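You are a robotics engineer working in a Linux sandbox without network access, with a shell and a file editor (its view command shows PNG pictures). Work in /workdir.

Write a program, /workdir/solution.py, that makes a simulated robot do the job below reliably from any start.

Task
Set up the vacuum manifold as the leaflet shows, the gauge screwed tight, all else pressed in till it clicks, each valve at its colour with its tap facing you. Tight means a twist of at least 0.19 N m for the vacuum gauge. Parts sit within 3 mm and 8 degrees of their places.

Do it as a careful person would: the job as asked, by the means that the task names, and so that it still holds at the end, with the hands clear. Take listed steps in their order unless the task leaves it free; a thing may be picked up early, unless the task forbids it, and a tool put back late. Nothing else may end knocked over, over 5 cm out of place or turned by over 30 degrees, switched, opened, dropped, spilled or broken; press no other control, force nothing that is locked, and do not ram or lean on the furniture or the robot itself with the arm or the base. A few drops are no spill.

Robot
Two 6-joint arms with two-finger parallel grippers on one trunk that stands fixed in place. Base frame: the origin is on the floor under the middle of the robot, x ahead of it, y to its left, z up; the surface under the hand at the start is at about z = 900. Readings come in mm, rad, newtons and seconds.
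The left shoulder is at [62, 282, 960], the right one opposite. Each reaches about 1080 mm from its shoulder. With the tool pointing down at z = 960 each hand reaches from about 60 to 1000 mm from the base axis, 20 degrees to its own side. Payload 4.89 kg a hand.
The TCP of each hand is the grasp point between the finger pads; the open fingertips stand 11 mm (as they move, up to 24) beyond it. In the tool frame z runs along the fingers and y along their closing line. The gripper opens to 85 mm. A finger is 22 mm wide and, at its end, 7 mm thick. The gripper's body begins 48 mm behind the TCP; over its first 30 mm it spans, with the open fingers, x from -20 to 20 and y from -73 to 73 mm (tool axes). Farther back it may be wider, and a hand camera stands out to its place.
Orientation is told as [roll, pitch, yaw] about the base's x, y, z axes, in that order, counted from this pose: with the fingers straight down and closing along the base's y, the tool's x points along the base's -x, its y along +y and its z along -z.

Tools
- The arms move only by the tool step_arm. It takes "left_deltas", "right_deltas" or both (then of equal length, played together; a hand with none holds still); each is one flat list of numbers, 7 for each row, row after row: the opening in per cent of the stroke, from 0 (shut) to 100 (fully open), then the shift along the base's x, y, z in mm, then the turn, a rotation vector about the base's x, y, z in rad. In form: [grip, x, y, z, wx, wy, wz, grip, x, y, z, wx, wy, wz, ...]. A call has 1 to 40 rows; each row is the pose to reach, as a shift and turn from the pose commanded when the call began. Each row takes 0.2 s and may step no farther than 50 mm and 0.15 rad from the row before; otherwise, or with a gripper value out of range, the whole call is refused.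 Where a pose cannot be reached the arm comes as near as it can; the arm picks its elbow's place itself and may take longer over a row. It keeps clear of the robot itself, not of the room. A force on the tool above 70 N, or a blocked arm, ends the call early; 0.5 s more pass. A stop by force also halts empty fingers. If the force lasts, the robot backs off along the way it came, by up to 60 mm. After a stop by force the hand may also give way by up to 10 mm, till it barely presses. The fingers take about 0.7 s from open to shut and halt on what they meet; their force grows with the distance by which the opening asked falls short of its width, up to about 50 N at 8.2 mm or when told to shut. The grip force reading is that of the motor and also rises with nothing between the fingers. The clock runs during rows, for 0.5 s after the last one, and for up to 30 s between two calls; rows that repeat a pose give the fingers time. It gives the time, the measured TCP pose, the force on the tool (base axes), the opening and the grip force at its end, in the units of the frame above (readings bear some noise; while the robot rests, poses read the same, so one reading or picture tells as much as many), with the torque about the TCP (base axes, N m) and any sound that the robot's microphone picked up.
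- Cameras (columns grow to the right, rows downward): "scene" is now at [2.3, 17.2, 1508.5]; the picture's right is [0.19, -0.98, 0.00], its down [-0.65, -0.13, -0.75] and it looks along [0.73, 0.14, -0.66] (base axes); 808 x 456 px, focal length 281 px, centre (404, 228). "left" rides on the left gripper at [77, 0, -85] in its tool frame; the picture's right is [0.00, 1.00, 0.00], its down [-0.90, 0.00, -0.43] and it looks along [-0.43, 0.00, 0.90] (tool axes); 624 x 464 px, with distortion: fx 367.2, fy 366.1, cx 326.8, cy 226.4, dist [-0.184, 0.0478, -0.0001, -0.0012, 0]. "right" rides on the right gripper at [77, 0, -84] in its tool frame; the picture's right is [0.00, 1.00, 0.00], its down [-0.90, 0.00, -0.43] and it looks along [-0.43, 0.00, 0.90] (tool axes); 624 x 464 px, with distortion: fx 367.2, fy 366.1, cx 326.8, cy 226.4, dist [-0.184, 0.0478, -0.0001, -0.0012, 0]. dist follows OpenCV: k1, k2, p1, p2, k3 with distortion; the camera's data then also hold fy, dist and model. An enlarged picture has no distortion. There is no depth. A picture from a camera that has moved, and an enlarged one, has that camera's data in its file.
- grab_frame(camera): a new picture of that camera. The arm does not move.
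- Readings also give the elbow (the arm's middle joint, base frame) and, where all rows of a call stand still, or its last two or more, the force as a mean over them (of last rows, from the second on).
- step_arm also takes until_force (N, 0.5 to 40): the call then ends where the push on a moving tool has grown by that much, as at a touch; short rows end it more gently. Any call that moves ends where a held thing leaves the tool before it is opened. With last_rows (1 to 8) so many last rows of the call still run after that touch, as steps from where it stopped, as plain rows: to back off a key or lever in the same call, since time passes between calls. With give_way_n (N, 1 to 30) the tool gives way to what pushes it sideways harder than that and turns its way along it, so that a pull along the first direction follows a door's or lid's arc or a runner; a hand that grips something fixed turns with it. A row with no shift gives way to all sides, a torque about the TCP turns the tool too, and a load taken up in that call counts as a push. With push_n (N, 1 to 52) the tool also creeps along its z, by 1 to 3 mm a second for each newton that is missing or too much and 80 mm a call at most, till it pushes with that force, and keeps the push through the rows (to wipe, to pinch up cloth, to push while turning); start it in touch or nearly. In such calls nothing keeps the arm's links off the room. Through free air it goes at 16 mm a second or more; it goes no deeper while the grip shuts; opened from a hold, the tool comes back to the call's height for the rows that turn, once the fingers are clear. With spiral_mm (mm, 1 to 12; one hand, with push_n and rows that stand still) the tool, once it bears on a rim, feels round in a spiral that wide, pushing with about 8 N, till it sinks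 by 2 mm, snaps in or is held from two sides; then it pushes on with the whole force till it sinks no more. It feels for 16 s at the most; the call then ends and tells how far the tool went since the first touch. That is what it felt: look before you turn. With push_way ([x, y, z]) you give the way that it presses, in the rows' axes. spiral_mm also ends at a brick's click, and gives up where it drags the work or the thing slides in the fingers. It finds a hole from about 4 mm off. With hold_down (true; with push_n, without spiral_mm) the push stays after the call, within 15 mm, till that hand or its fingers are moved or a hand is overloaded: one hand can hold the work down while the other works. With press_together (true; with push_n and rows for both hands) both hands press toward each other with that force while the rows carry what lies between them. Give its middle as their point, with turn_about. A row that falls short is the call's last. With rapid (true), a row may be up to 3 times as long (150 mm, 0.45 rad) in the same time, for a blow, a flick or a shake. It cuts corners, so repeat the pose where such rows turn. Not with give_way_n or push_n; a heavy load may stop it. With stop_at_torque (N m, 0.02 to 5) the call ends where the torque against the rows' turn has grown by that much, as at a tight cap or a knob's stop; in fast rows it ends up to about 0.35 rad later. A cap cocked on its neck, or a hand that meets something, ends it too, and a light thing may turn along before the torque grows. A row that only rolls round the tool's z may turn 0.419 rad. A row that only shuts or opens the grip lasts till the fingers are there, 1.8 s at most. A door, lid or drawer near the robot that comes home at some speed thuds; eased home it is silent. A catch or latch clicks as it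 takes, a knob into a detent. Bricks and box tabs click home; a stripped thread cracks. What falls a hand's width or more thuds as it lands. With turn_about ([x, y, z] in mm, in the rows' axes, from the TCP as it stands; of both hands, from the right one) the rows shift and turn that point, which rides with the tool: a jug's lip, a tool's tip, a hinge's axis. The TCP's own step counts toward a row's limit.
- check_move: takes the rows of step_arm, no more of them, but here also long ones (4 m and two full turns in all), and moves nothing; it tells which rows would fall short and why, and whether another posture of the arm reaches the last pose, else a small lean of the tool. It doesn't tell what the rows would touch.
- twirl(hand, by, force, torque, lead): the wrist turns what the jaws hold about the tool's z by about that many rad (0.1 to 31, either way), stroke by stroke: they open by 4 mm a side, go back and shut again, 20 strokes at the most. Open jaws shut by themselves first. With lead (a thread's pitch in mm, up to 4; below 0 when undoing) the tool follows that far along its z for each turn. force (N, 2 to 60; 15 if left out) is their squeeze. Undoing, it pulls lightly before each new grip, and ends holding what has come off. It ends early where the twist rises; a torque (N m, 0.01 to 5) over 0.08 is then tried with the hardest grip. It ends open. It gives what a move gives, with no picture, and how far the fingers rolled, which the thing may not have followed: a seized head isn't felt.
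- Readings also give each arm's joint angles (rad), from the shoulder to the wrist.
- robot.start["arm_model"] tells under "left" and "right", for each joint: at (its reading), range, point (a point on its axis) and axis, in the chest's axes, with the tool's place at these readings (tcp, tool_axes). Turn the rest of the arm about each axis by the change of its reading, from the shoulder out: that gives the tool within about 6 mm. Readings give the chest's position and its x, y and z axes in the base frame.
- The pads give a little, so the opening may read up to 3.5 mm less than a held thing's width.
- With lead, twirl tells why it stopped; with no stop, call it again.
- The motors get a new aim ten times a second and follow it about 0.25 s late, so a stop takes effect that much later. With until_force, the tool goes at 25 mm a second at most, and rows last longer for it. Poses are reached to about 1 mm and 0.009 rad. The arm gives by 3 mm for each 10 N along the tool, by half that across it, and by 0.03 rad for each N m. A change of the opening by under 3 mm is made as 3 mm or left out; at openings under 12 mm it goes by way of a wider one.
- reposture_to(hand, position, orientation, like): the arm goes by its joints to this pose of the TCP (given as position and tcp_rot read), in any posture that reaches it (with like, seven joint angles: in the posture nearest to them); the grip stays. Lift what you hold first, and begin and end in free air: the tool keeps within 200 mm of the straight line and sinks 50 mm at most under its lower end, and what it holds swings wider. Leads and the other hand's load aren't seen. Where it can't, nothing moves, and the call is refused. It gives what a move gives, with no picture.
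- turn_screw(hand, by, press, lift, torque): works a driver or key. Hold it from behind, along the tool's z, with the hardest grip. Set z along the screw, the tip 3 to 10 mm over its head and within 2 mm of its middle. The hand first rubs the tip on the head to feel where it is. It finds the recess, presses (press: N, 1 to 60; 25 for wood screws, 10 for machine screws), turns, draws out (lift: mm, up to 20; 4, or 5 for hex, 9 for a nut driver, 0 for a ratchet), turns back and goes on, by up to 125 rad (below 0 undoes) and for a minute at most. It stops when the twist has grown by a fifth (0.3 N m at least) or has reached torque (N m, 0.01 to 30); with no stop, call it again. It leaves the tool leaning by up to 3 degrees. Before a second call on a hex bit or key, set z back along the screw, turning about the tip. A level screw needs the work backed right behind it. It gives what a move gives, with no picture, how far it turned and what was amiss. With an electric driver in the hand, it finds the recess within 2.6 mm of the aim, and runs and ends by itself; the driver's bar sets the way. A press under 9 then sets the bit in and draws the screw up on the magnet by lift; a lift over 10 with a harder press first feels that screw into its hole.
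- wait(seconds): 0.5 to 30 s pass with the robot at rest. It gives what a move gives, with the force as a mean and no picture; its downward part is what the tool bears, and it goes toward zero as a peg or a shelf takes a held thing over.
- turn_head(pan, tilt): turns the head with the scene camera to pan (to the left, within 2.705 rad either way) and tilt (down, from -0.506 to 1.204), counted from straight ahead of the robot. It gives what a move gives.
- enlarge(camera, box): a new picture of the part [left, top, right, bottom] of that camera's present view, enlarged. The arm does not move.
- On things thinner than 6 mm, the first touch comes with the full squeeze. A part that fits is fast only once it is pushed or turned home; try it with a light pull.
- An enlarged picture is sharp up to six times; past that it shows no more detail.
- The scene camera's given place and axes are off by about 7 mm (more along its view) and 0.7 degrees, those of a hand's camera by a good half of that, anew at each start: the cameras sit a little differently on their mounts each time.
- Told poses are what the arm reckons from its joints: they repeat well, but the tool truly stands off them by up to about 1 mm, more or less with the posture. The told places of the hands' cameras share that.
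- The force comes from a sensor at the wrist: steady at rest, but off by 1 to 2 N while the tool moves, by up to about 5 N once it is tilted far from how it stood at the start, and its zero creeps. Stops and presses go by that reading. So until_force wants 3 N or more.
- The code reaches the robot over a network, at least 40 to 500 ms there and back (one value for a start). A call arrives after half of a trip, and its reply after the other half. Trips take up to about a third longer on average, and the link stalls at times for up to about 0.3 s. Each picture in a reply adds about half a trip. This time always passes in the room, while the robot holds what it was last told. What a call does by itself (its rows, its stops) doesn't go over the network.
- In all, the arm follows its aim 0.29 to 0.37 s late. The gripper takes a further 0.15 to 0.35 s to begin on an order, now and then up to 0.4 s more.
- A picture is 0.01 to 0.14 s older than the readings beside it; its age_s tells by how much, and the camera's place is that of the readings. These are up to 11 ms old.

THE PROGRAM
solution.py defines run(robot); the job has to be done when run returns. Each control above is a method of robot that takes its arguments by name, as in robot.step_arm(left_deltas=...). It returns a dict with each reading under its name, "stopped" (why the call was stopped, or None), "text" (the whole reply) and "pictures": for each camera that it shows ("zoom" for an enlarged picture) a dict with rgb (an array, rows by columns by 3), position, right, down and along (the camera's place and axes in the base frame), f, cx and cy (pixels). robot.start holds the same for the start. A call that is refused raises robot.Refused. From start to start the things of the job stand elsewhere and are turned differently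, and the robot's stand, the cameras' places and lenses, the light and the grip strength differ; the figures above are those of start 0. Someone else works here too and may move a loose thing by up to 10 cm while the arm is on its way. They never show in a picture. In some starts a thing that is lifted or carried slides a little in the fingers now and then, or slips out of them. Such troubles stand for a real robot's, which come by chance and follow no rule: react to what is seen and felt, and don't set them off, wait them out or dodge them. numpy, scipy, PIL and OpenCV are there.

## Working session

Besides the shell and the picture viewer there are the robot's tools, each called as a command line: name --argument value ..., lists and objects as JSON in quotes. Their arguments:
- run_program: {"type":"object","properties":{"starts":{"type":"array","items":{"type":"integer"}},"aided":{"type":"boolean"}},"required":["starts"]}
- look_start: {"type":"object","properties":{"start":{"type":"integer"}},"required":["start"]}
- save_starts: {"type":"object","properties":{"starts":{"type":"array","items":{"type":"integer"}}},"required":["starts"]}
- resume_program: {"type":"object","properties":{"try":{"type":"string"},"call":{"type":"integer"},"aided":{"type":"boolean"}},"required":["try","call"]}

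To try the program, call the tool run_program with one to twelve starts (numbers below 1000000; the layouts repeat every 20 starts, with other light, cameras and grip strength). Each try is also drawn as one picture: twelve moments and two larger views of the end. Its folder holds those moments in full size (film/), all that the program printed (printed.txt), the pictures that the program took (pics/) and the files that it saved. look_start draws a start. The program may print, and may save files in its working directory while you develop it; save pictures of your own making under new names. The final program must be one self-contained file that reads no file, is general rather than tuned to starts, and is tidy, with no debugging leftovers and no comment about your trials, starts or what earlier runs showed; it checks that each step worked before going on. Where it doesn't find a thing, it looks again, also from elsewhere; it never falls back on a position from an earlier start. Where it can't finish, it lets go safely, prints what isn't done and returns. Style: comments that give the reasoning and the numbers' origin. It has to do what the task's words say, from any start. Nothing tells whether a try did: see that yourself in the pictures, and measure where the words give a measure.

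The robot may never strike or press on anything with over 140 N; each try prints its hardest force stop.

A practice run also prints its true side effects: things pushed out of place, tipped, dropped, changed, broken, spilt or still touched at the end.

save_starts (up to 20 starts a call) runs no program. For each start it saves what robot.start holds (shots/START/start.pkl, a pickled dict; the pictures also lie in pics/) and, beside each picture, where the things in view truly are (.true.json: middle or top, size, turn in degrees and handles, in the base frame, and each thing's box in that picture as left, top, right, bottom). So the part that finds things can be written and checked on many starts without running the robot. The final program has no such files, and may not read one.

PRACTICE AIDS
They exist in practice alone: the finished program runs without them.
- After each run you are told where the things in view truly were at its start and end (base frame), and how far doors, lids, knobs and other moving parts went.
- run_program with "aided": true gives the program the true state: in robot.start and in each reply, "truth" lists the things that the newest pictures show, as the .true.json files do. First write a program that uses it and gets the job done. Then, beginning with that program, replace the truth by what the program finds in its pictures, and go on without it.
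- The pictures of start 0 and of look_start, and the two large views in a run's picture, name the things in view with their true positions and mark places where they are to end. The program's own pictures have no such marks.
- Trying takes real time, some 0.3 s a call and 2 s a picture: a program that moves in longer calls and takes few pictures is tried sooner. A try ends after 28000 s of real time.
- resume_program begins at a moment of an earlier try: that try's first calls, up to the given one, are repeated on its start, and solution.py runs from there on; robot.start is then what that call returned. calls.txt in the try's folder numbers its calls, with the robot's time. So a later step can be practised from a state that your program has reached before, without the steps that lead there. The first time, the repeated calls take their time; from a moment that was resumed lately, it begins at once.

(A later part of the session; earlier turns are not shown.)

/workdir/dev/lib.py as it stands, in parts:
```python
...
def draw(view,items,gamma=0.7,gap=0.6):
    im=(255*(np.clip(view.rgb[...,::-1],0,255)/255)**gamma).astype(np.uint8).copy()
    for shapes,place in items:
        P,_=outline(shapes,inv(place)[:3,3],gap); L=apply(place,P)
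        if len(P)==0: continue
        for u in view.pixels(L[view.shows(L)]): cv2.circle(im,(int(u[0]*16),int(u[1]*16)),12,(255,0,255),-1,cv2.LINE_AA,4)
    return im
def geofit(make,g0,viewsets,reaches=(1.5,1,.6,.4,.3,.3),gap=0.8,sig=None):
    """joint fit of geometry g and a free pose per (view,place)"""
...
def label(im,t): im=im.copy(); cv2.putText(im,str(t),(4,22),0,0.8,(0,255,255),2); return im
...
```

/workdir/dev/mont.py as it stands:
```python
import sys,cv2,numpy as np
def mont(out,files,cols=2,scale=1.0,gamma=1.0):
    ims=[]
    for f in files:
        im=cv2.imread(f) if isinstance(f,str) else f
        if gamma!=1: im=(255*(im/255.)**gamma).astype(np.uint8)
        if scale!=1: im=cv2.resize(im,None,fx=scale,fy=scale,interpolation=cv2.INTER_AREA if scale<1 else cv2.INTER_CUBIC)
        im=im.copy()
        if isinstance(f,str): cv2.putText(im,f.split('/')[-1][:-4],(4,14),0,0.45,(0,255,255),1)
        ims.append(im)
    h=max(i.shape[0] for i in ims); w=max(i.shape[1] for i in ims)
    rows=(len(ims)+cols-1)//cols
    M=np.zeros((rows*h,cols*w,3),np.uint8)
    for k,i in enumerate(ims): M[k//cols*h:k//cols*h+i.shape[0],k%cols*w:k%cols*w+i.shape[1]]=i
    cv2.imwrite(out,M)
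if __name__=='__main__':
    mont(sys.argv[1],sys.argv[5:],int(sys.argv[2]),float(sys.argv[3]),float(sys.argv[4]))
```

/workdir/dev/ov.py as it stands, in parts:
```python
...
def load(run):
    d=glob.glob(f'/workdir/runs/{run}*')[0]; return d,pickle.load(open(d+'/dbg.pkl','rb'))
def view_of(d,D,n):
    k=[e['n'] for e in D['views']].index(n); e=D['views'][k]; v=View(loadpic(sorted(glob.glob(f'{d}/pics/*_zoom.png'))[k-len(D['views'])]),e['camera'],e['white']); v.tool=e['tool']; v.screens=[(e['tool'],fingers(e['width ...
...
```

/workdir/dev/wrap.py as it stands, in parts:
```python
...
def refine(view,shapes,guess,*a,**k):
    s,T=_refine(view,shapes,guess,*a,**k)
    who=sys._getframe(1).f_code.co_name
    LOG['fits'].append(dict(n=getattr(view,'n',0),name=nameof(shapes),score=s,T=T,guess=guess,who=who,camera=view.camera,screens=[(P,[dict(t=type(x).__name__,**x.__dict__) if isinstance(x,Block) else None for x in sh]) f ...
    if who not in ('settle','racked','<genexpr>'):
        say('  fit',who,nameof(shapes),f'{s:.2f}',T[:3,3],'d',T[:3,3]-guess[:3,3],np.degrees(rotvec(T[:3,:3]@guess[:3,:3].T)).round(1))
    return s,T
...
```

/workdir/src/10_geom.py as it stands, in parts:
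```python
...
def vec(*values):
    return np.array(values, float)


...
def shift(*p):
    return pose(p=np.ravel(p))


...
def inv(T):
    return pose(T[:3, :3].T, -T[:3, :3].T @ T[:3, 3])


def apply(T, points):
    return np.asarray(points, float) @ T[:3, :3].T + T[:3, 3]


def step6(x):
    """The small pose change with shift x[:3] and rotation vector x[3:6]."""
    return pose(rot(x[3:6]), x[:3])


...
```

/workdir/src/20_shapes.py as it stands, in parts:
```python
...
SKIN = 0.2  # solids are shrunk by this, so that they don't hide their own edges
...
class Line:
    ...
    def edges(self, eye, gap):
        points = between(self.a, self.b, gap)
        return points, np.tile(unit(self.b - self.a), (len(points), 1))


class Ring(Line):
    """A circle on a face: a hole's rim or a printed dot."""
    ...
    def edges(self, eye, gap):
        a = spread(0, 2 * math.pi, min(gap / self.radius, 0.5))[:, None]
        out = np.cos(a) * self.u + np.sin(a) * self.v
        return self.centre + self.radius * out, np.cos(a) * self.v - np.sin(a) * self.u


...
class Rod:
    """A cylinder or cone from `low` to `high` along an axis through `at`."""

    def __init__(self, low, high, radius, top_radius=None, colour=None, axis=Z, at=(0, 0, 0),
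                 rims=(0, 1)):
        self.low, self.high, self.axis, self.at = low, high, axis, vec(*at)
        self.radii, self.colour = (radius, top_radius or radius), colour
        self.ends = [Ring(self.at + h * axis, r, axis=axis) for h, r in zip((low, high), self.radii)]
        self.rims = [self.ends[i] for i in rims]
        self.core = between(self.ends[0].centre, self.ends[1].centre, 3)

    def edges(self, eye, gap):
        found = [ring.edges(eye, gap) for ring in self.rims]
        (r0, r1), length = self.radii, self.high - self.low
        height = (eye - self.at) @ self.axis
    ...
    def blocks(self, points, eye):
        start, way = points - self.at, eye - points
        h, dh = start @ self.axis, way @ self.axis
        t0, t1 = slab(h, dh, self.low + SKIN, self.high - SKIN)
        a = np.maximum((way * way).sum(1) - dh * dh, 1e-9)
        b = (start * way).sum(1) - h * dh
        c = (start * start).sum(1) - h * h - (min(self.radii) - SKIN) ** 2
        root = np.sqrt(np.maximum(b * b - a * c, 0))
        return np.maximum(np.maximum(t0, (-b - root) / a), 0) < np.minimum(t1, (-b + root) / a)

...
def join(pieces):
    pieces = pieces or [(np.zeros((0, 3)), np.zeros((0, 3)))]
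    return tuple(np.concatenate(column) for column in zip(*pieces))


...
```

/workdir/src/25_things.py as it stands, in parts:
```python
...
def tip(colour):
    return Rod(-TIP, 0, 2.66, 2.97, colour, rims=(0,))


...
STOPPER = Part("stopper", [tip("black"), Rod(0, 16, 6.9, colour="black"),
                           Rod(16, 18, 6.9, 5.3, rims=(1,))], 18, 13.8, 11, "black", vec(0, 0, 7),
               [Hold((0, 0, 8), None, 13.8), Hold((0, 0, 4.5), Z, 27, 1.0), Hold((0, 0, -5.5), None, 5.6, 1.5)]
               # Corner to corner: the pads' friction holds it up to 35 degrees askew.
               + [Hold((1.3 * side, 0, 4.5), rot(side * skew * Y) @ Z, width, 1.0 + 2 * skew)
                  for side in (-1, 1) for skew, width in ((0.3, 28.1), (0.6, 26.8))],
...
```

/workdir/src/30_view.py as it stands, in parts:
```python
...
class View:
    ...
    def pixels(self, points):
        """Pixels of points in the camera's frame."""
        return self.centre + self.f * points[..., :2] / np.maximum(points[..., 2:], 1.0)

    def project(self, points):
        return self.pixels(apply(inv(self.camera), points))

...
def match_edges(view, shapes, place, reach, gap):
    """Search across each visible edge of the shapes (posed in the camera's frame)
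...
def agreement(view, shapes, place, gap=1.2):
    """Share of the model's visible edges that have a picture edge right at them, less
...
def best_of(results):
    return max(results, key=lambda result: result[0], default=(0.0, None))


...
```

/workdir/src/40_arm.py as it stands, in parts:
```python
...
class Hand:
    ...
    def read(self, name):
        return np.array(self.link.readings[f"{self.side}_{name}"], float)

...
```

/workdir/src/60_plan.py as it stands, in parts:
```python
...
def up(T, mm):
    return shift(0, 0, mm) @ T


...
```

View /workdir/v/a.png

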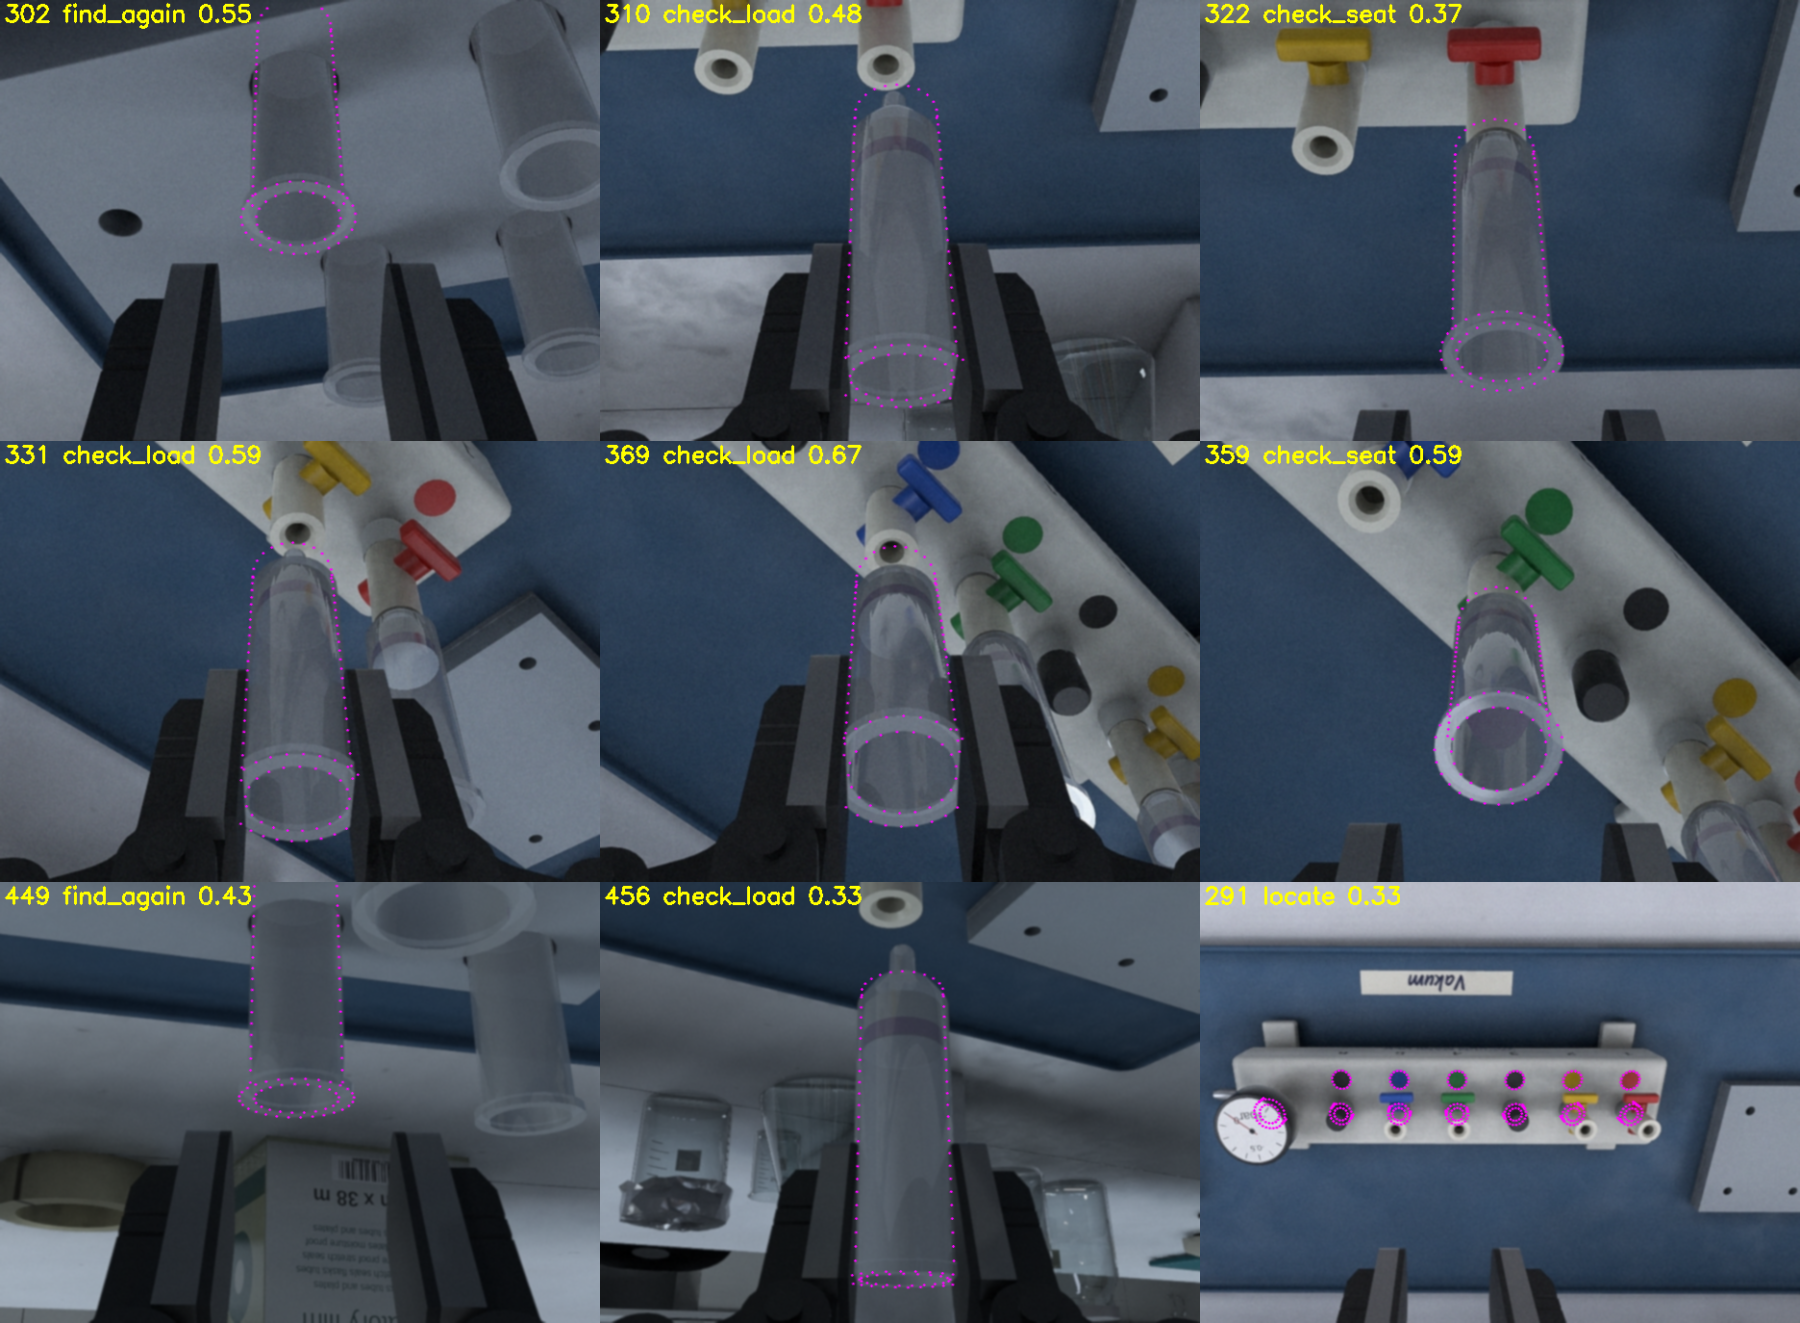

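```bash
cd /workdir && python3 - <<'EOF'
import sys; sys.argv=['x']
exec(open('/workdir/dev/ov.py').read())
ims=[]
for r,ns in (('019_start53',(456,)),('019_start51',(310,322,351))):
    d,D=load(r)
    for n in ns:
        v=view_of(d,D,n); im=v.rgb[...,::-1]; h,w=im.shape[:2]; im=im[:,w//2-130:w//2+130]
        lo,hi=np.percentile(im,[3,99]); im=np.clip((im-lo)/(hi-lo)*255,0,255).astype(np.uint8)
        ims.append(cv2.resize(im,None,fx=1.6,fy=1.6,interpolation=cv2.INTER_CUBIC)); print(h,w)
cv2.imwrite('v/a.png',np.hstack(ims))
EOF
```

```text
458 624
458 624
458 624
458 624
```

View /workdir/v/a.png

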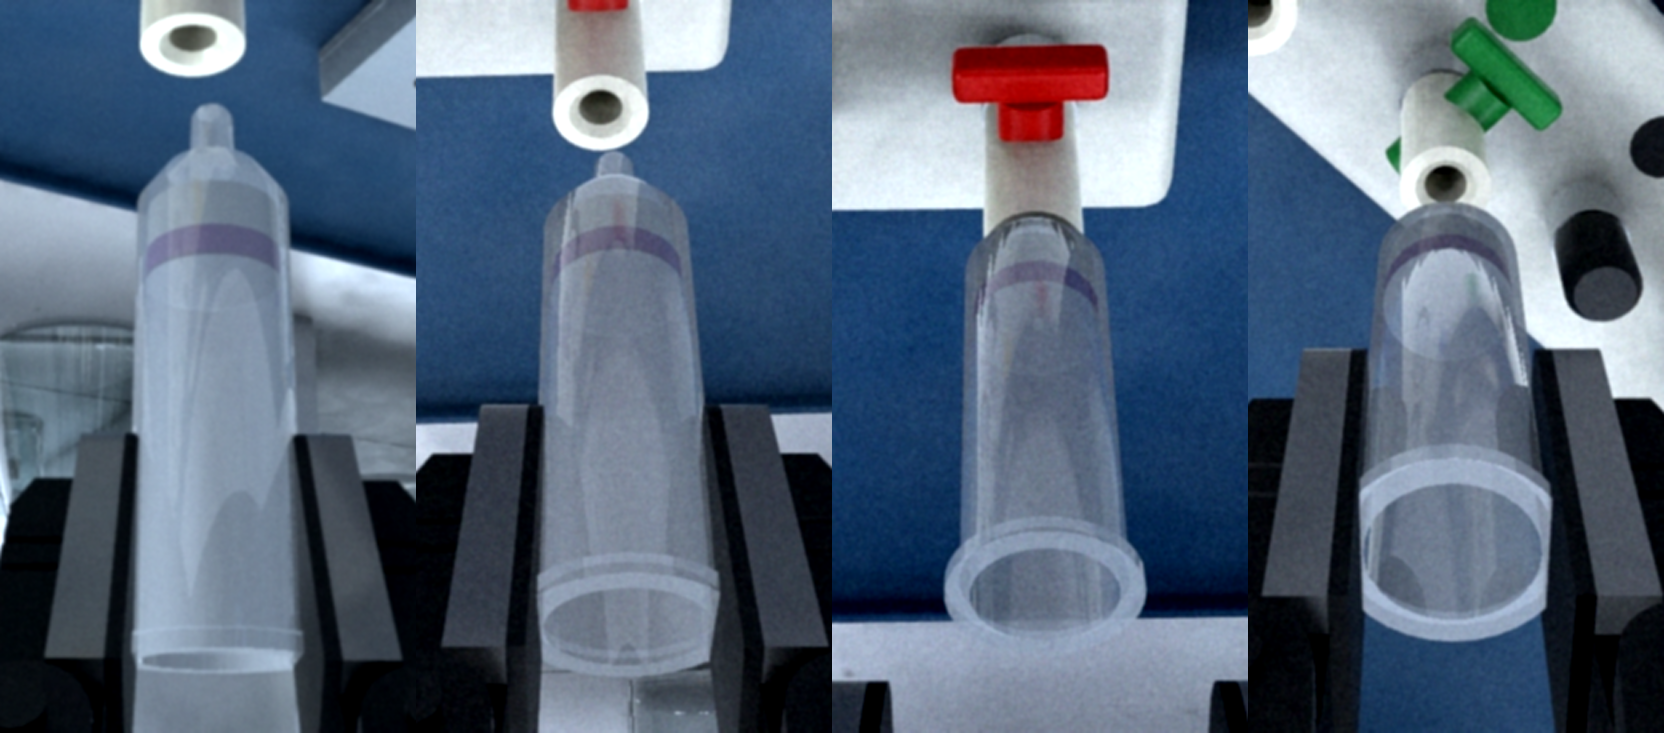

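```bash
cd /workdir && python3 - <<'EOF'
def sub(p,a,b):
    s=open(p).read(); assert s.count(a)==1,(p,a,s.count(a)); open(p,'w').write(s.replace(a,b))
S='src/20_shapes.py'
sub(S,'''    """A cylinder or cone from `low` to `high` along an axis through `at`."""

    def __init__(self, low, high, radius, top_radius=None, colour=None, axis=Z, at=(0, 0, 0),
                 rims=(0, 1)):
        self.low, self.high, self.axis, self.at = low, high, axis, vec(*at)
''','''    """A cylinder or cone from `low` to `high` along an axis through `at`.  `rims` are
    the ends that show an edge; `clear` is how deep one can see into its side."""

    def __init__(self, low, high, radius, top_radius=None, colour=None, axis=Z, at=(0, 0, 0),
                 rims=(0, 1), clear=SKIN):
        self.low, self.high, self.axis, self.at, self.clear = low, high, axis, vec(*at), clear
''')
sub(S,"(min(self.radii) - SKIN) ** 2","(min(self.radii) - self.clear) ** 2")
EOF
cat > dev/g1.py <<'EOF'
import sys; sys.argv=['x']
exec(open('/workdir/dev/ov.py').read())
def make(g):
    r0,h,z0,z1,rb,zf,rf,ri,rt=g
    return [Rod(-9,0,rt,rt+.3,rims=(0,)),Rod(0,h,r0,9,rims=(0,)),Rod(h,zf,9,rims=(),clear=1.2),Ring((0,0,z0),rb),Ring((0,0,z1),rb),Rod(zf,60,rf),Ring((0,0,60),ri)]
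VS=[]
for r in ('019_start51','019_start53'):
    d,D=load(r)
    for f in D['fits']:
        if f['name']=='column' and f['who'] in('check_load','check_seat'):
            v=view_of(d,D,f['n']); G=f['guess']
            if f['who']=='check_seat': G=up(G,1)
            VS.append((v,inv(v.camera)@G))
g0=[5.5,5,10.5,14,8.2,58,11.1,8.2,2.66]
# first only poses
P=[]
for v,pl in VS:
    s,T=best_of(refine(v,make(g0),v.camera@pl@shift(0,0,dz),vec(1,1,2,.02,.02,.02),2.5,gap=.6) for dz in(-2,0,2)); P.append((v,inv(v.camera)@T)); print(v.e['n'],round(s,2),(inv(pl)@P[-1][1])[:3,3])
g,pls=geofit(make,g0,P,reaches=(1.5,1.2,1,.8,.6,.5,.4,.4),sig=[1,1,1,1,.1,.5,.3,.3,.2]); print(g)
print([round(agreement(v,make(g),p,.6),2) for (v,_),p in zip(P,pls)])
for (v,pl),p in zip(VS,pls): print((inv(pl)@p)[:3,3],end=' ')
ims=[draw(v,[(make(g),p)],gap=1.5,gamma=.8)[:,190:440] for (v,_),p in zip(P,pls)]
cv2.imwrite('v/a.png',cv2.resize(np.hstack(ims[:3]+ims[-4:]),None,fx=1,fy=1))
EOF
python3 dev/g1.py
```

```text
310 0.48 [ 0.22  0.55 -0.32]
322 0.48 [-2.1   0.58  0.66]
331 0.56 [-0.79 -0.29 -0.02]
341 0.65 [0.23 0.74 0.34]
351 0.63 [-1.66 -0.88  0.43]
359 0.68 [-2.17 -2.37  3.66]
369 0.64 [-1.46 -0.62  0.31]
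389 0.68 [0.01 0.8  0.58]
456 0.47 [0.27 1.51 0.4 ]
[ 5.49  6.26 10.04 13.93  7.79 58.04 10.65  7.91  2.6 ]
[0.5, 0.65, 0.64, 0.71, 0.73, 0.85, 0.75, 0.77, 0.47]
[-0.55  0.6   0.4 ] [-5.31  1.42  4.98] [-1.98  0.2   1.46] [-2.47  1.09  4.53] [-2.5  -2.19  2.9 ] [-2.68 -2.98  7.68] [-2.35 -2.04  2.91] [-1.47 -1.53  5.72] [0.04 1.48 0.38] 
```

View /workdir/v/a.png

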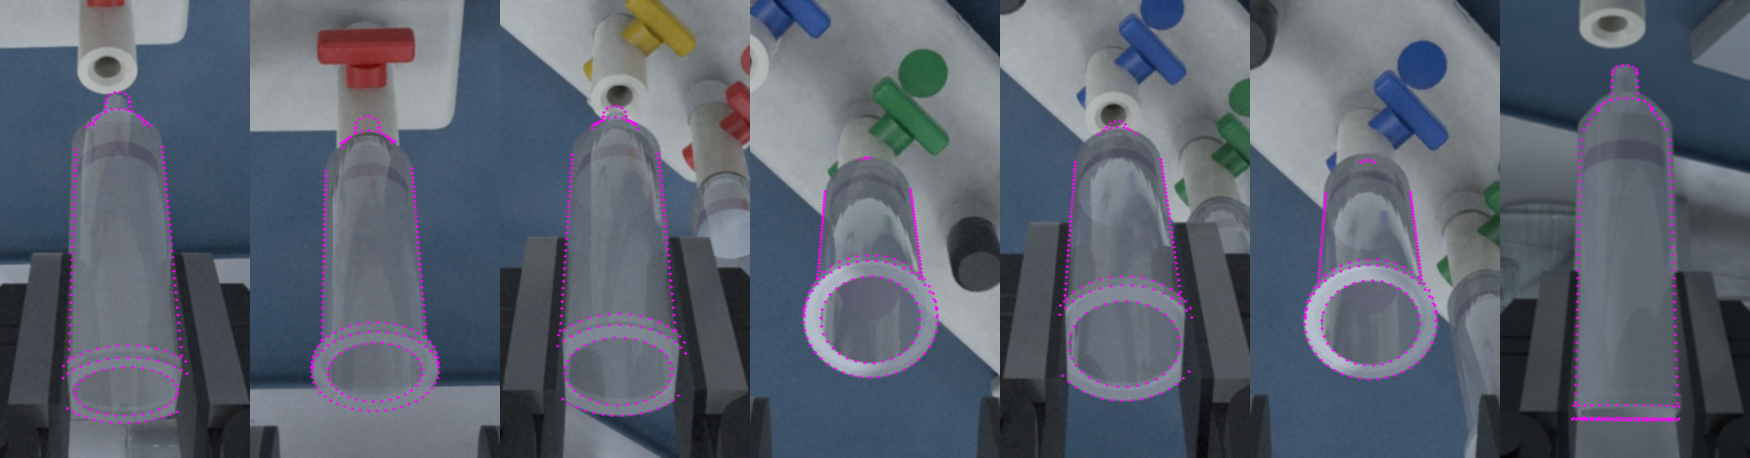

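```bash
cd /workdir && cat >> dev/lib.py <<'EOF'
def geofit2(make,g0,viewsets,sig,psig,reaches=(2,1.5,1.2,1,.8,.6,.5,.4,.4),gap=0.7):
    """like geofit, with poses anchored to their start"""
    from scipy.spatial import cKDTree
    g=np.array(g0,float); n=len(g); xs=np.zeros((len(viewsets),6))
    for reach in reaches:
        rows=[];rhs=[];N=n+xs.size
        for k,(v,p0) in enumerate(viewsets):
            pl=p0@step6(xs[k]); sh=make(g); m=match_edges(v,sh,pl,reach,gap)
            if not m: continue
            P,nr,fo,st,sc=m; e=((v.pixels(apply(pl,P))-fo)*nr).sum(1)*sc
            J=np.zeros((len(P),N)); eye=inv(pl)[:3,3]
            A,At=join([s.edges(eye,gap) for s in sh]); idx=cKDTree(A).query(P)[1]
            for i in range(n):
                for d in(1e-3,-1e-3):
                    B,_=join([s.edges(eye,gap) for s in make(g+d*np.eye(n)[i])])
                    if len(B)==len(A): J[:,i]=(((v.pixels(apply(pl,B[idx]))-fo)*nr).sum(1)*sc-e)/d; break
            for i in range(6): J[:,n+6*k+i]=(((v.pixels(apply(p0@step6(xs[k]+1e-4*np.eye(6)[i]),P))-fo)*nr).sum(1)*sc-e)/1e-4
            w=np.sqrt(st)/(1+(e/max(.3*reach,.6*sc))**2)/(.5+.5*sc)
            rows.append(J*w[:,None]); rhs.append(-e*w)
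        S=np.r_[1/np.array(sig),np.tile(1/np.array(psig),len(xs))]
        d=np.linalg.lstsq(np.vstack(rows+[np.diag(S)]),np.concatenate(rhs+[-S*np.r_[g-g0,xs.ravel()]]),rcond=None)[0]; g+=d[:n]; xs+=d[n:].reshape(-1,6)
    return g,[p@step6(x) for (_,p),x in zip(viewsets,xs)]
EOF
cat > dev/g1.py <<'EOF'
import sys; sys.argv=['x']
exec(open('/workdir/dev/ov.py').read())
def make(g):
    r0,h,z0,z1,rb,zf,rf,ri,r1,r2,L=g
    return [Rod(-9,0,2.66,2.97,rims=(0,)),Rod(0,h,r0,r1,rims=(0,)),Rod(h,zf,r1,r2,rims=(0,),clear=2),Ring((0,0,z0),rb),Ring((0,0,z1),rb),Rod(zf,L,rf),Ring((0,0,L),ri)]
VS=[]
for r in ('019_start51','019_start53'):
    d,D=load(r)
    for f in D['fits']:
        if f['name']=='column' and f['who'] in('check_load','check_seat'):
            v=view_of(d,D,f['n']); G=f['guess']
            if f['who']=='check_seat': G=up(G,1.2)
            VS.append((v,inv(v.camera)@G))
g0=[5.5,6,10.,14,8.,58,11.1,8.2,9,9.2,60]
g,pls=geofit2(make,g0,VS,[1,1,2,2,.4,1,.5,.5,.3,.3,1],[.5,.5,.5,.012,.012,.01]); print(g)
print([round(agreement(v,make(g),p,.6),2) for (v,_),p in zip(VS,pls)])
for (v,pl),p in zip(VS,pls): print((inv(pl)@p)[:3,3],end=' ')
ims=[draw(v,[(make(g),p)],gap=2,gamma=.8)[:,190:440] for (v,_),p in zip(VS,pls)]
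cv2.imwrite('v/a.png',cv2.resize(np.hstack(ims[:3]+ims[-4:]),None,fx=1,fy=1))
EOF
python3 dev/g1.py
```

```text
[ 6.01  5.13 11.97 15.86  8.24 57.74 11.17  8.28  9.48  9.45 59.73]
[0.59, 0.6, 0.61, 0.76, 0.71, 0.73, 0.72, 0.76, 0.31]
[ 0.05 -0.03 -0.07] [-0.06  0.16 -0.  ] [ 0.14 -0.02 -0.26] [-0.4   0.19  0.03] [-0.2   0.21 -0.34] [0.24 0.09 0.53] [-0.08  0.38 -0.33] [ 0.1  -0.21  0.19] [-0.11  0.73  0.13] 
```

View /workdir/v/a.png

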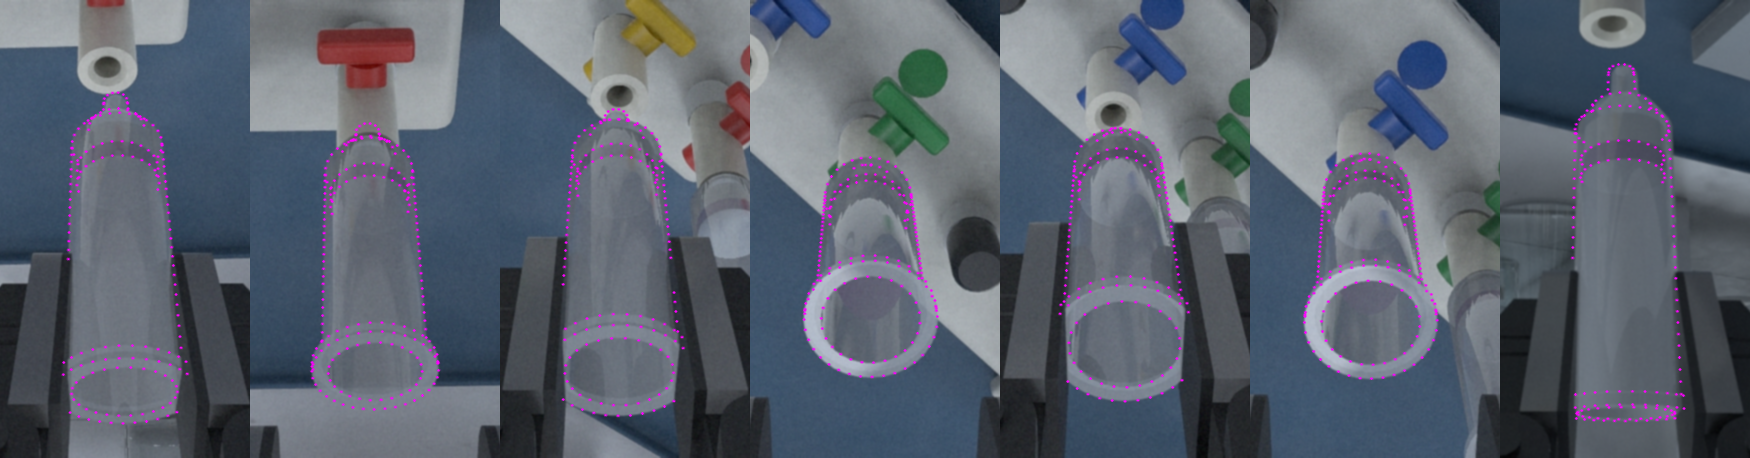

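```bash
cd /workdir && for r in 40 51 53; do echo == $r; grep -h "shut" runs/019_start$r/log.txt | awk '{printf "%s:%s/%s ",substr($4,1,1),$5,$6}'; echo; grep -h " cal " runs/019_start$r/log.txt | cut -c1-120; done; grep -h "snap\|entered" runs/019_start53/log.txt | cut -c1-130; grep -h "fit_part" runs/019_start53/log.txt | cut -c1-60
```

```text
== 40
r:47.6/47.4 l:20.1/47.8 r:5.4/44.7 l:13.6/47.9 r:5.4/44.4 l:13.9/47.9 l:7.1/47.7 r:5.4/44.7 l:13.6/47.5 l:13.6/47.9 l:13.3/47.6 l:13.6/47.8 r:5.4/45.3 l:13.6/48.1 
  5    6.9    cal 0.89 [-1.85 -2.65  0.79] [0.2  0.25 0.18] [0. 0. 0.]
 11   17.1    cal 0.65 [-1.39 -3.02  0.86] [-0.    0.04  0.24] [611.26 144.81 963.36]
 18   26.4    cal 0.88 [-3.   -3.4  -0.55] [ 0.24  0.06 -0.07] [0. 0. 0.]
 24   36.4    cal 0.66 [-3.15 -3.23 -0.57] [ 0.33  0.13 -0.09] [611.43 145.15 963.71]
== 51
r:47.6/43.3 l:13.6/43.7 r:5.2/41.7 l:14.0/43.4 l:13.6/43.9 r:5.6/41.5 l:13.6/43.4 l:13.6/44.1 r:5.6/41.0 l:13.6/43.9 l:13.6/43.5 l:13.6/43.4 r:5.6/40.5 l:13.6/43.8 l:13.6/43.8 r:18.4/43.7 r:18.4/43.6 r:18.8/43.7 r:18.8/44.0 
  5    6.2    cal 0.93 [-3.2  -2.45  4.41] [ 0.22 -0.22  0.09] [0. 0. 0.]
 11   15.0    cal 0.74 [-3.04 -2.97  4.5 ] [-0.09 -0.29  0.12] [710.1   94.95 963.78]
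 18   22.7    cal 0.91 [-1.8  -2.4   3.69] [ 0.36 -0.04  0.18] [0. 0. 0.]
 24   32.1    cal 0.67 [-1.92 -2.64  3.77] [0.23 0.03 0.2 ] [711.    95.13 963.76]
== 53
r:47.7/42.1 l:13.7/42.6 r:5.5/40.8 l:13.7/43.1 l:13.7/43.2 r:5.5/40.5 l:13.7/42.7 r:5.5/40.1 l:14.1/42.7 l:13.3/42.9 r:5.5/40.2 l:13.7/43.0 l:13.7/42.6 r:5.5/40.0 l:13.7/42.9 l:40.7/42.7 r:5.5/40.2 l:13.7/42.3 l:13.7/42.8 r:18.5/43.3 
  5    6.6    cal 0.86 [-3.66 -4.18 -2.79] [ 0.34 -0.26 -0.45] [0. 0. 0.]
 11   16.5    cal 0.65 [-2.7  -4.49 -2.82] [ 0.2  -0.64 -0.23] [810.69 146.18 963.18]
 18   25.2    cal 0.86 [-0.11 -3.95  6.25] [-0.22  0.03  0.03] [0. 0. 0.]
 24   35.5    cal 0.55 [-0.33 -4.12  6.29] [-0.32  0.15  0.02] [811.49 145.92 963.98]
 53   88.2    entered [-0.25 -0.17  4.99] [1.1 0.1 0.7]
235  512.7      . step_arm left  ['heard: snap'] [813.4, 164.1, 994.9] [-2.7, 4.0, 16.4]
236  514.3    entered [0.13 0.92 1.81] [-0.1  3.1  0.3]
269  576.5      . step_arm left  ['heard: snap'] [811.1, 44.0, 994.7] [-3.5, 5.2, 27.6]
270  578.4    entered [-0.06  0.83  1.47] [-0.8  3.   0.9]
318  686.6      . step_arm left  ['heard: snap'] [815.3, 244.0, 1006.7] [-2.6, 2.7, 24.4]
319  688.3    entered [ 0.12 -0.39  0.03] [-0.1  2.7  0.1]
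369  800.7      . step_arm left  ['heard: snap'] [814.9, 205.3, 1007.2] [-0.5, 0.2, 30.8]
370  802.6    entered [ 0.06 -0.33 -0.1 ] [ 0.6 -0.1  0.1]
418  923.9      . step_arm left  ['heard: snap'] [813.2, 124.0, 1008.5] [-0.5, 0.1, 15.5]
419  925.4    entered [0.14 0.35 0.86] [ 1.  -0.1  0. ]
441  964.8      . step_arm left  ['heard: snap'] [811.9, 84.4, 1007.9] [-1.2, 1.3, 19.0]
442  966.6    entered [-0.08  0.01 -0.02] [0.8 0.  0.4]
 40   42.2 fit_part the gauge gauge 
 59  198.1 fit_part the stopper in port 3 stopper 
102  284.3 fit_part the stopper in port 3 stopper 
148  357.5 fit_part the stopper in port 3 stopper 
168  390.7 fit_part the stopper in port 3 stopper 
240  517.8 fit_part the stopper in port 6 stopper 
274  582.0 fit_part the valve in port 1 red valve 
323  691.9 fit_part the valve in port 2 yellow valve 
374  806.2 fit_part the valve in port 4 green valve 
423  929.0 fit_part the valve in port 5 blue valve 
446  970.1 fit_part the column on valve 1 column 
```

```bash
cd /workdir && awk '$1>=59 && $1<=236' runs/019_start53/log.txt | grep -v "fit locate\|find_manifold\|find_rack\|find_holder" | cut -c1-150 | grep -v " spot .*\(red\|gre\|yel\|blu\)" | head -120
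```

```text
 59  198.1    fit check_seat gauge 0.72 [809.87  -3.84 963.71] d [-0.3  -0.2   1.22] [-0.1  0.1  0. ]
 59  198.1 fit_part the stopper in port 3 stopper 
 59  198.1  fetch stopper
 59  198.1   seek stopper
 59  198.1     grasp right None 0.1s
 59  198.1     grasp left c0.32 w13.8 lean0 yaw-25 [736.72 435.65 929.81] 0.1s
 59  198.1     grasp right None 5.3s
 59  198.1   pick left stopper  
 59  198.1      grasp left c0.32 w13.8 lean0 yaw-25 [736.72 435.65 929.81] 0.1s
 63  214.0      spot 0.66 sto[738 437 911]t89
 63  214.0      grasp left c0.02 w13.8 lean0 yaw-25 [734.46 438.29 930.01] 0.1s
 67  222.8      shut left 13.7 42.6 [ 0.1  0.  -0.2]
 68  225.2   lay_down left
 74  239.7      spot 0.68 sto[632  -1 907]t88
 74  239.7   pick right stopper  
 74  239.7      grasp right c0.64 w5.6 lean0 yaw-24 [647.4   -7.57 925.63] 0.0s
 78  249.9      spot 0.68 sto[631  -1 907]t89
 78  249.9      grasp right c0.60 w5.6 lean0 yaw-24 [646.27  -7.74 925.54] 0.0s
 82  258.6      shut right 5.5 40.8 [ 0.8 -0.2  0.4]
 83  260.4      . step_arm right stopped in row 7 (right hand): the held thing left the tool; the commanded  [] [646.4, -7.7, 985.2] [-0.2, -0.1, 0.0]
 83  260.4    !! the right arm was stopped: stopped in row 7 (right hand): the held thing left the tool; the commanded pose is now the measured one
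 83  260.4 recover
 97  284.3     spot 0.38 sto[970 203 911]t88
102  284.3 fit_part the stopper in port 3 stopper 
102  284.3  fetch stopper
102  284.3   seek stopper
109  293.7      spot 0.56 sto[970 202 911]t90
110  293.7      spot 0.34 sto[962 384 915]t111
113  293.7     grasp right None 0.0s
113  293.7     grasp left c1.52 w13.8 lean15 yaw-57 [964.54 209.79 932.31] 0.3s
113  293.7     grasp right None 4.5s
113  293.7   pick left stopper  
113  293.7      grasp left c1.52 w13.8 lean15 yaw-57 [964.54 209.79 932.31] 0.3s
116  312.2      spot 0.67 sto[970 202 911]t88
116  312.2      grasp left c1.42 w13.8 lean15 yaw-57 [965.44 209.87 932.51] 0.3s
120  320.5      shut left 13.7 43.1 [-0.3 -0.4  1.1]
121  322.9   lay_down left
127  337.1      spot 0.61 sto[660  -7 907]t89
127  337.1      spot 0.49 sto[629   4 905]t4
127  337.1   pick right stopper  
127  337.1      grasp right None 0.0s
127  337.1    !! the right hand can't get at the stopper
127  337.1 recover
148  357.5 fit_part the stopper in port 3 stopper 
148  357.5  fetch stopper
148  357.5   seek stopper
148  357.5   pick left stopper  
148  357.5      grasp left c0.03 w13.8 lean4 yaw-15 [631.23   3.87 931.55] 0.0s
151  371.0      spot 0.36 sto[627   6 914]t23
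151  371.0    !! the stopper isn't where it was
151  371.0 recover
168  390.7 fit_part the stopper in port 3 stopper 
168  390.7  fetch stopper
168  390.7   seek stopper
182  415.5      spot 0.33 sto[825 409 933]t179
189  422.2      spot 0.48 sto[628   7 910]t106
189  422.2      spot 0.60 sto[659  -7 908]t85
194  422.2     grasp right c1.34 w5.6 lean15 yaw125 [621.05  16.01 932.98] 0.0s
194  422.2     grasp left c0.66 w13.8 lean0 yaw-55 [625.53   9.62 928.06] 0.1s
194  422.2     grasp right c0.66 w13.8 lean0 yaw-55 [625.53   9.62 928.06] 0.1s
194  422.2   pick left stopper  
194  422.2      grasp left c0.66 w13.8 lean0 yaw-55 [625.53   9.62 928.06] 0.1s
197  433.4      spot 0.56 sto[660  -7 907]t89
197  433.4      spot 0.46 sto[628   6 910]t105
197  433.4      grasp left c0.56 w13.8 lean0 yaw-56 [626.03   9.12 927.89] 0.1s
201  442.1      shut left 13.7 43.2 [ 0.1 -0.3 -0.4]
202  444.5   lay_down left
208  457.0      spot 0.50 sto[637  74 907]t86
208  457.0   pick right stopper  
208  457.0      grasp right c0.70 w5.6 lean0 yaw-56 [646.95  59.59 925.66] 0.0s
212  467.5      spot 0.58 sto[636  73 907]t89
212  467.5      grasp right c0.60 w5.6 lean0 yaw-56 [645.62  59.26 925.82] 0.0s
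216  476.0      shut right 5.5 40.5 [-0.1 -0.2 -0.3]
217  478.3   hand_over
219  481.4      fit check_load stopper 0.64 [ 728.29   22.32 1069.63] d [-0.02  0.38 -0.08] [ 0.2  0.2 -0.1]
219  481.4      load w5.5 [13.05  0.04 19.05] axis [ 1.   -0.   -0.02] tap [-0.   -1.   -0.04]
223  492.7      shut left 13.7 42.7 [ 2.4 -0.7  1.7]
225  496.2  line_up left 
229  504.5     fit check_load stopper 0.66 [814.65 165.47 984.3 ] d [0.95 0.27 2.23] [-2.5 -0.  -0. ]
229  504.5     load w13.7 [-0.16  0.02 29.43] axis [ 0.05 -0.   -1.  ] tap [-0.04 -1.   -0.  ]
230  504.5     fit check_manifold None 0.71 [813.18 144.42 963.69] d [-0.43 -0.9   0.18] [0.  0.  0.1]
230  504.5    home [813.37 163.18 993.09]
230  504.5  enter left  
232  509.2     . step_arm left stopped in row 10 (left hand): touch; the commanded pose now lies on the ro [] [813.6, 163.5, 996.2] [-0.2, 1.1, 1.0]
232  509.2   press_home left 
235  512.7      . step_arm left  ['heard: snap'] [813.4, 164.1, 994.9] [-2.7, 4.0, 16.4]
236  514.3    entered [0.13 0.92 1.81] [-0.1  3.1  0.3]
```

```bash
cd /workdir && cat > dev/g2.py <<'EOF'
import sys; sys.argv=['x']
exec(open('/workdir/dev/ov.py').read())
def make(g):
    r,h,rt,L,r0=g
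    return [tip('black'),Rod(0,h,r0,r,colour='black'),Rod(h,L,r,rt,rims=(1,))]
VS=[]
for r in ('019_start51','019_start53','019_start40'):
    d,D=load(r)
    for f in D['fits']:
        if f['name']=='stopper' and f['who'] in('check_load','check_seat'):
            v=view_of(d,D,f['n']); G=f['guess']
            if f['who']=='check_seat': G=up(G,.5)
            VS.append((v,inv(v.camera)@G))
g0=[6.9,16,5.3,18,6.9]
g,pls=geofit2(make,g0,VS,[.3,1,.5,1,.3],[.5,.5,.5,.012,.012,.01]); print(g)
print([round(agreement(v,make(g),p,.6),2) for (v,_),p in zip(VS,pls)])
ims=[cv2.resize(draw(v,[(make(g),p)],gap=1.5,gamma=.6)[110:350,190:430],None,fx=1.2,fy=1.2) for (v,_),p in zip(VS,pls)][:6]
d,D=load('019_start53')
im2=[]
for n in (127,151,189,197):
    v=view_of(d,D,n); F=[f for f in D['fits'] if f['n']==n and f['name']=='stopper' and f['T'][0,3]<645]; f=max(F,key=lambda f:f['score'])
    u=v.project(f['T'][:3,3]).astype(int); im=draw(v,[(STOPPER.shapes,inv(v.camera)@f['T'])],gap=2,gamma=.6); im=cv2.copyMakeBorder(im,100,100,100,100,0)[u[1]:u[1]+200,u[0]:u[0]+200]
    im2.append(label(cv2.resize(im,(432,432)),f"{n} {f['score']:.2f}"))
cv2.imwrite('v/a.png',np.vstack([np.hstack(ims),np.hstack(im2)]))
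EOF
python3 dev/g2.py
```

```text
[ 6.94 16.15  5.49 18.08  6.85]
[0.54, 0.56, 0.7, 0.53, 0.54, 0.69, 0.58, 0.46, 0.69, 0.56, 0.47, 0.68, 0.53, 0.47, 0.69, 0.43, 0.54, 0.69]
```

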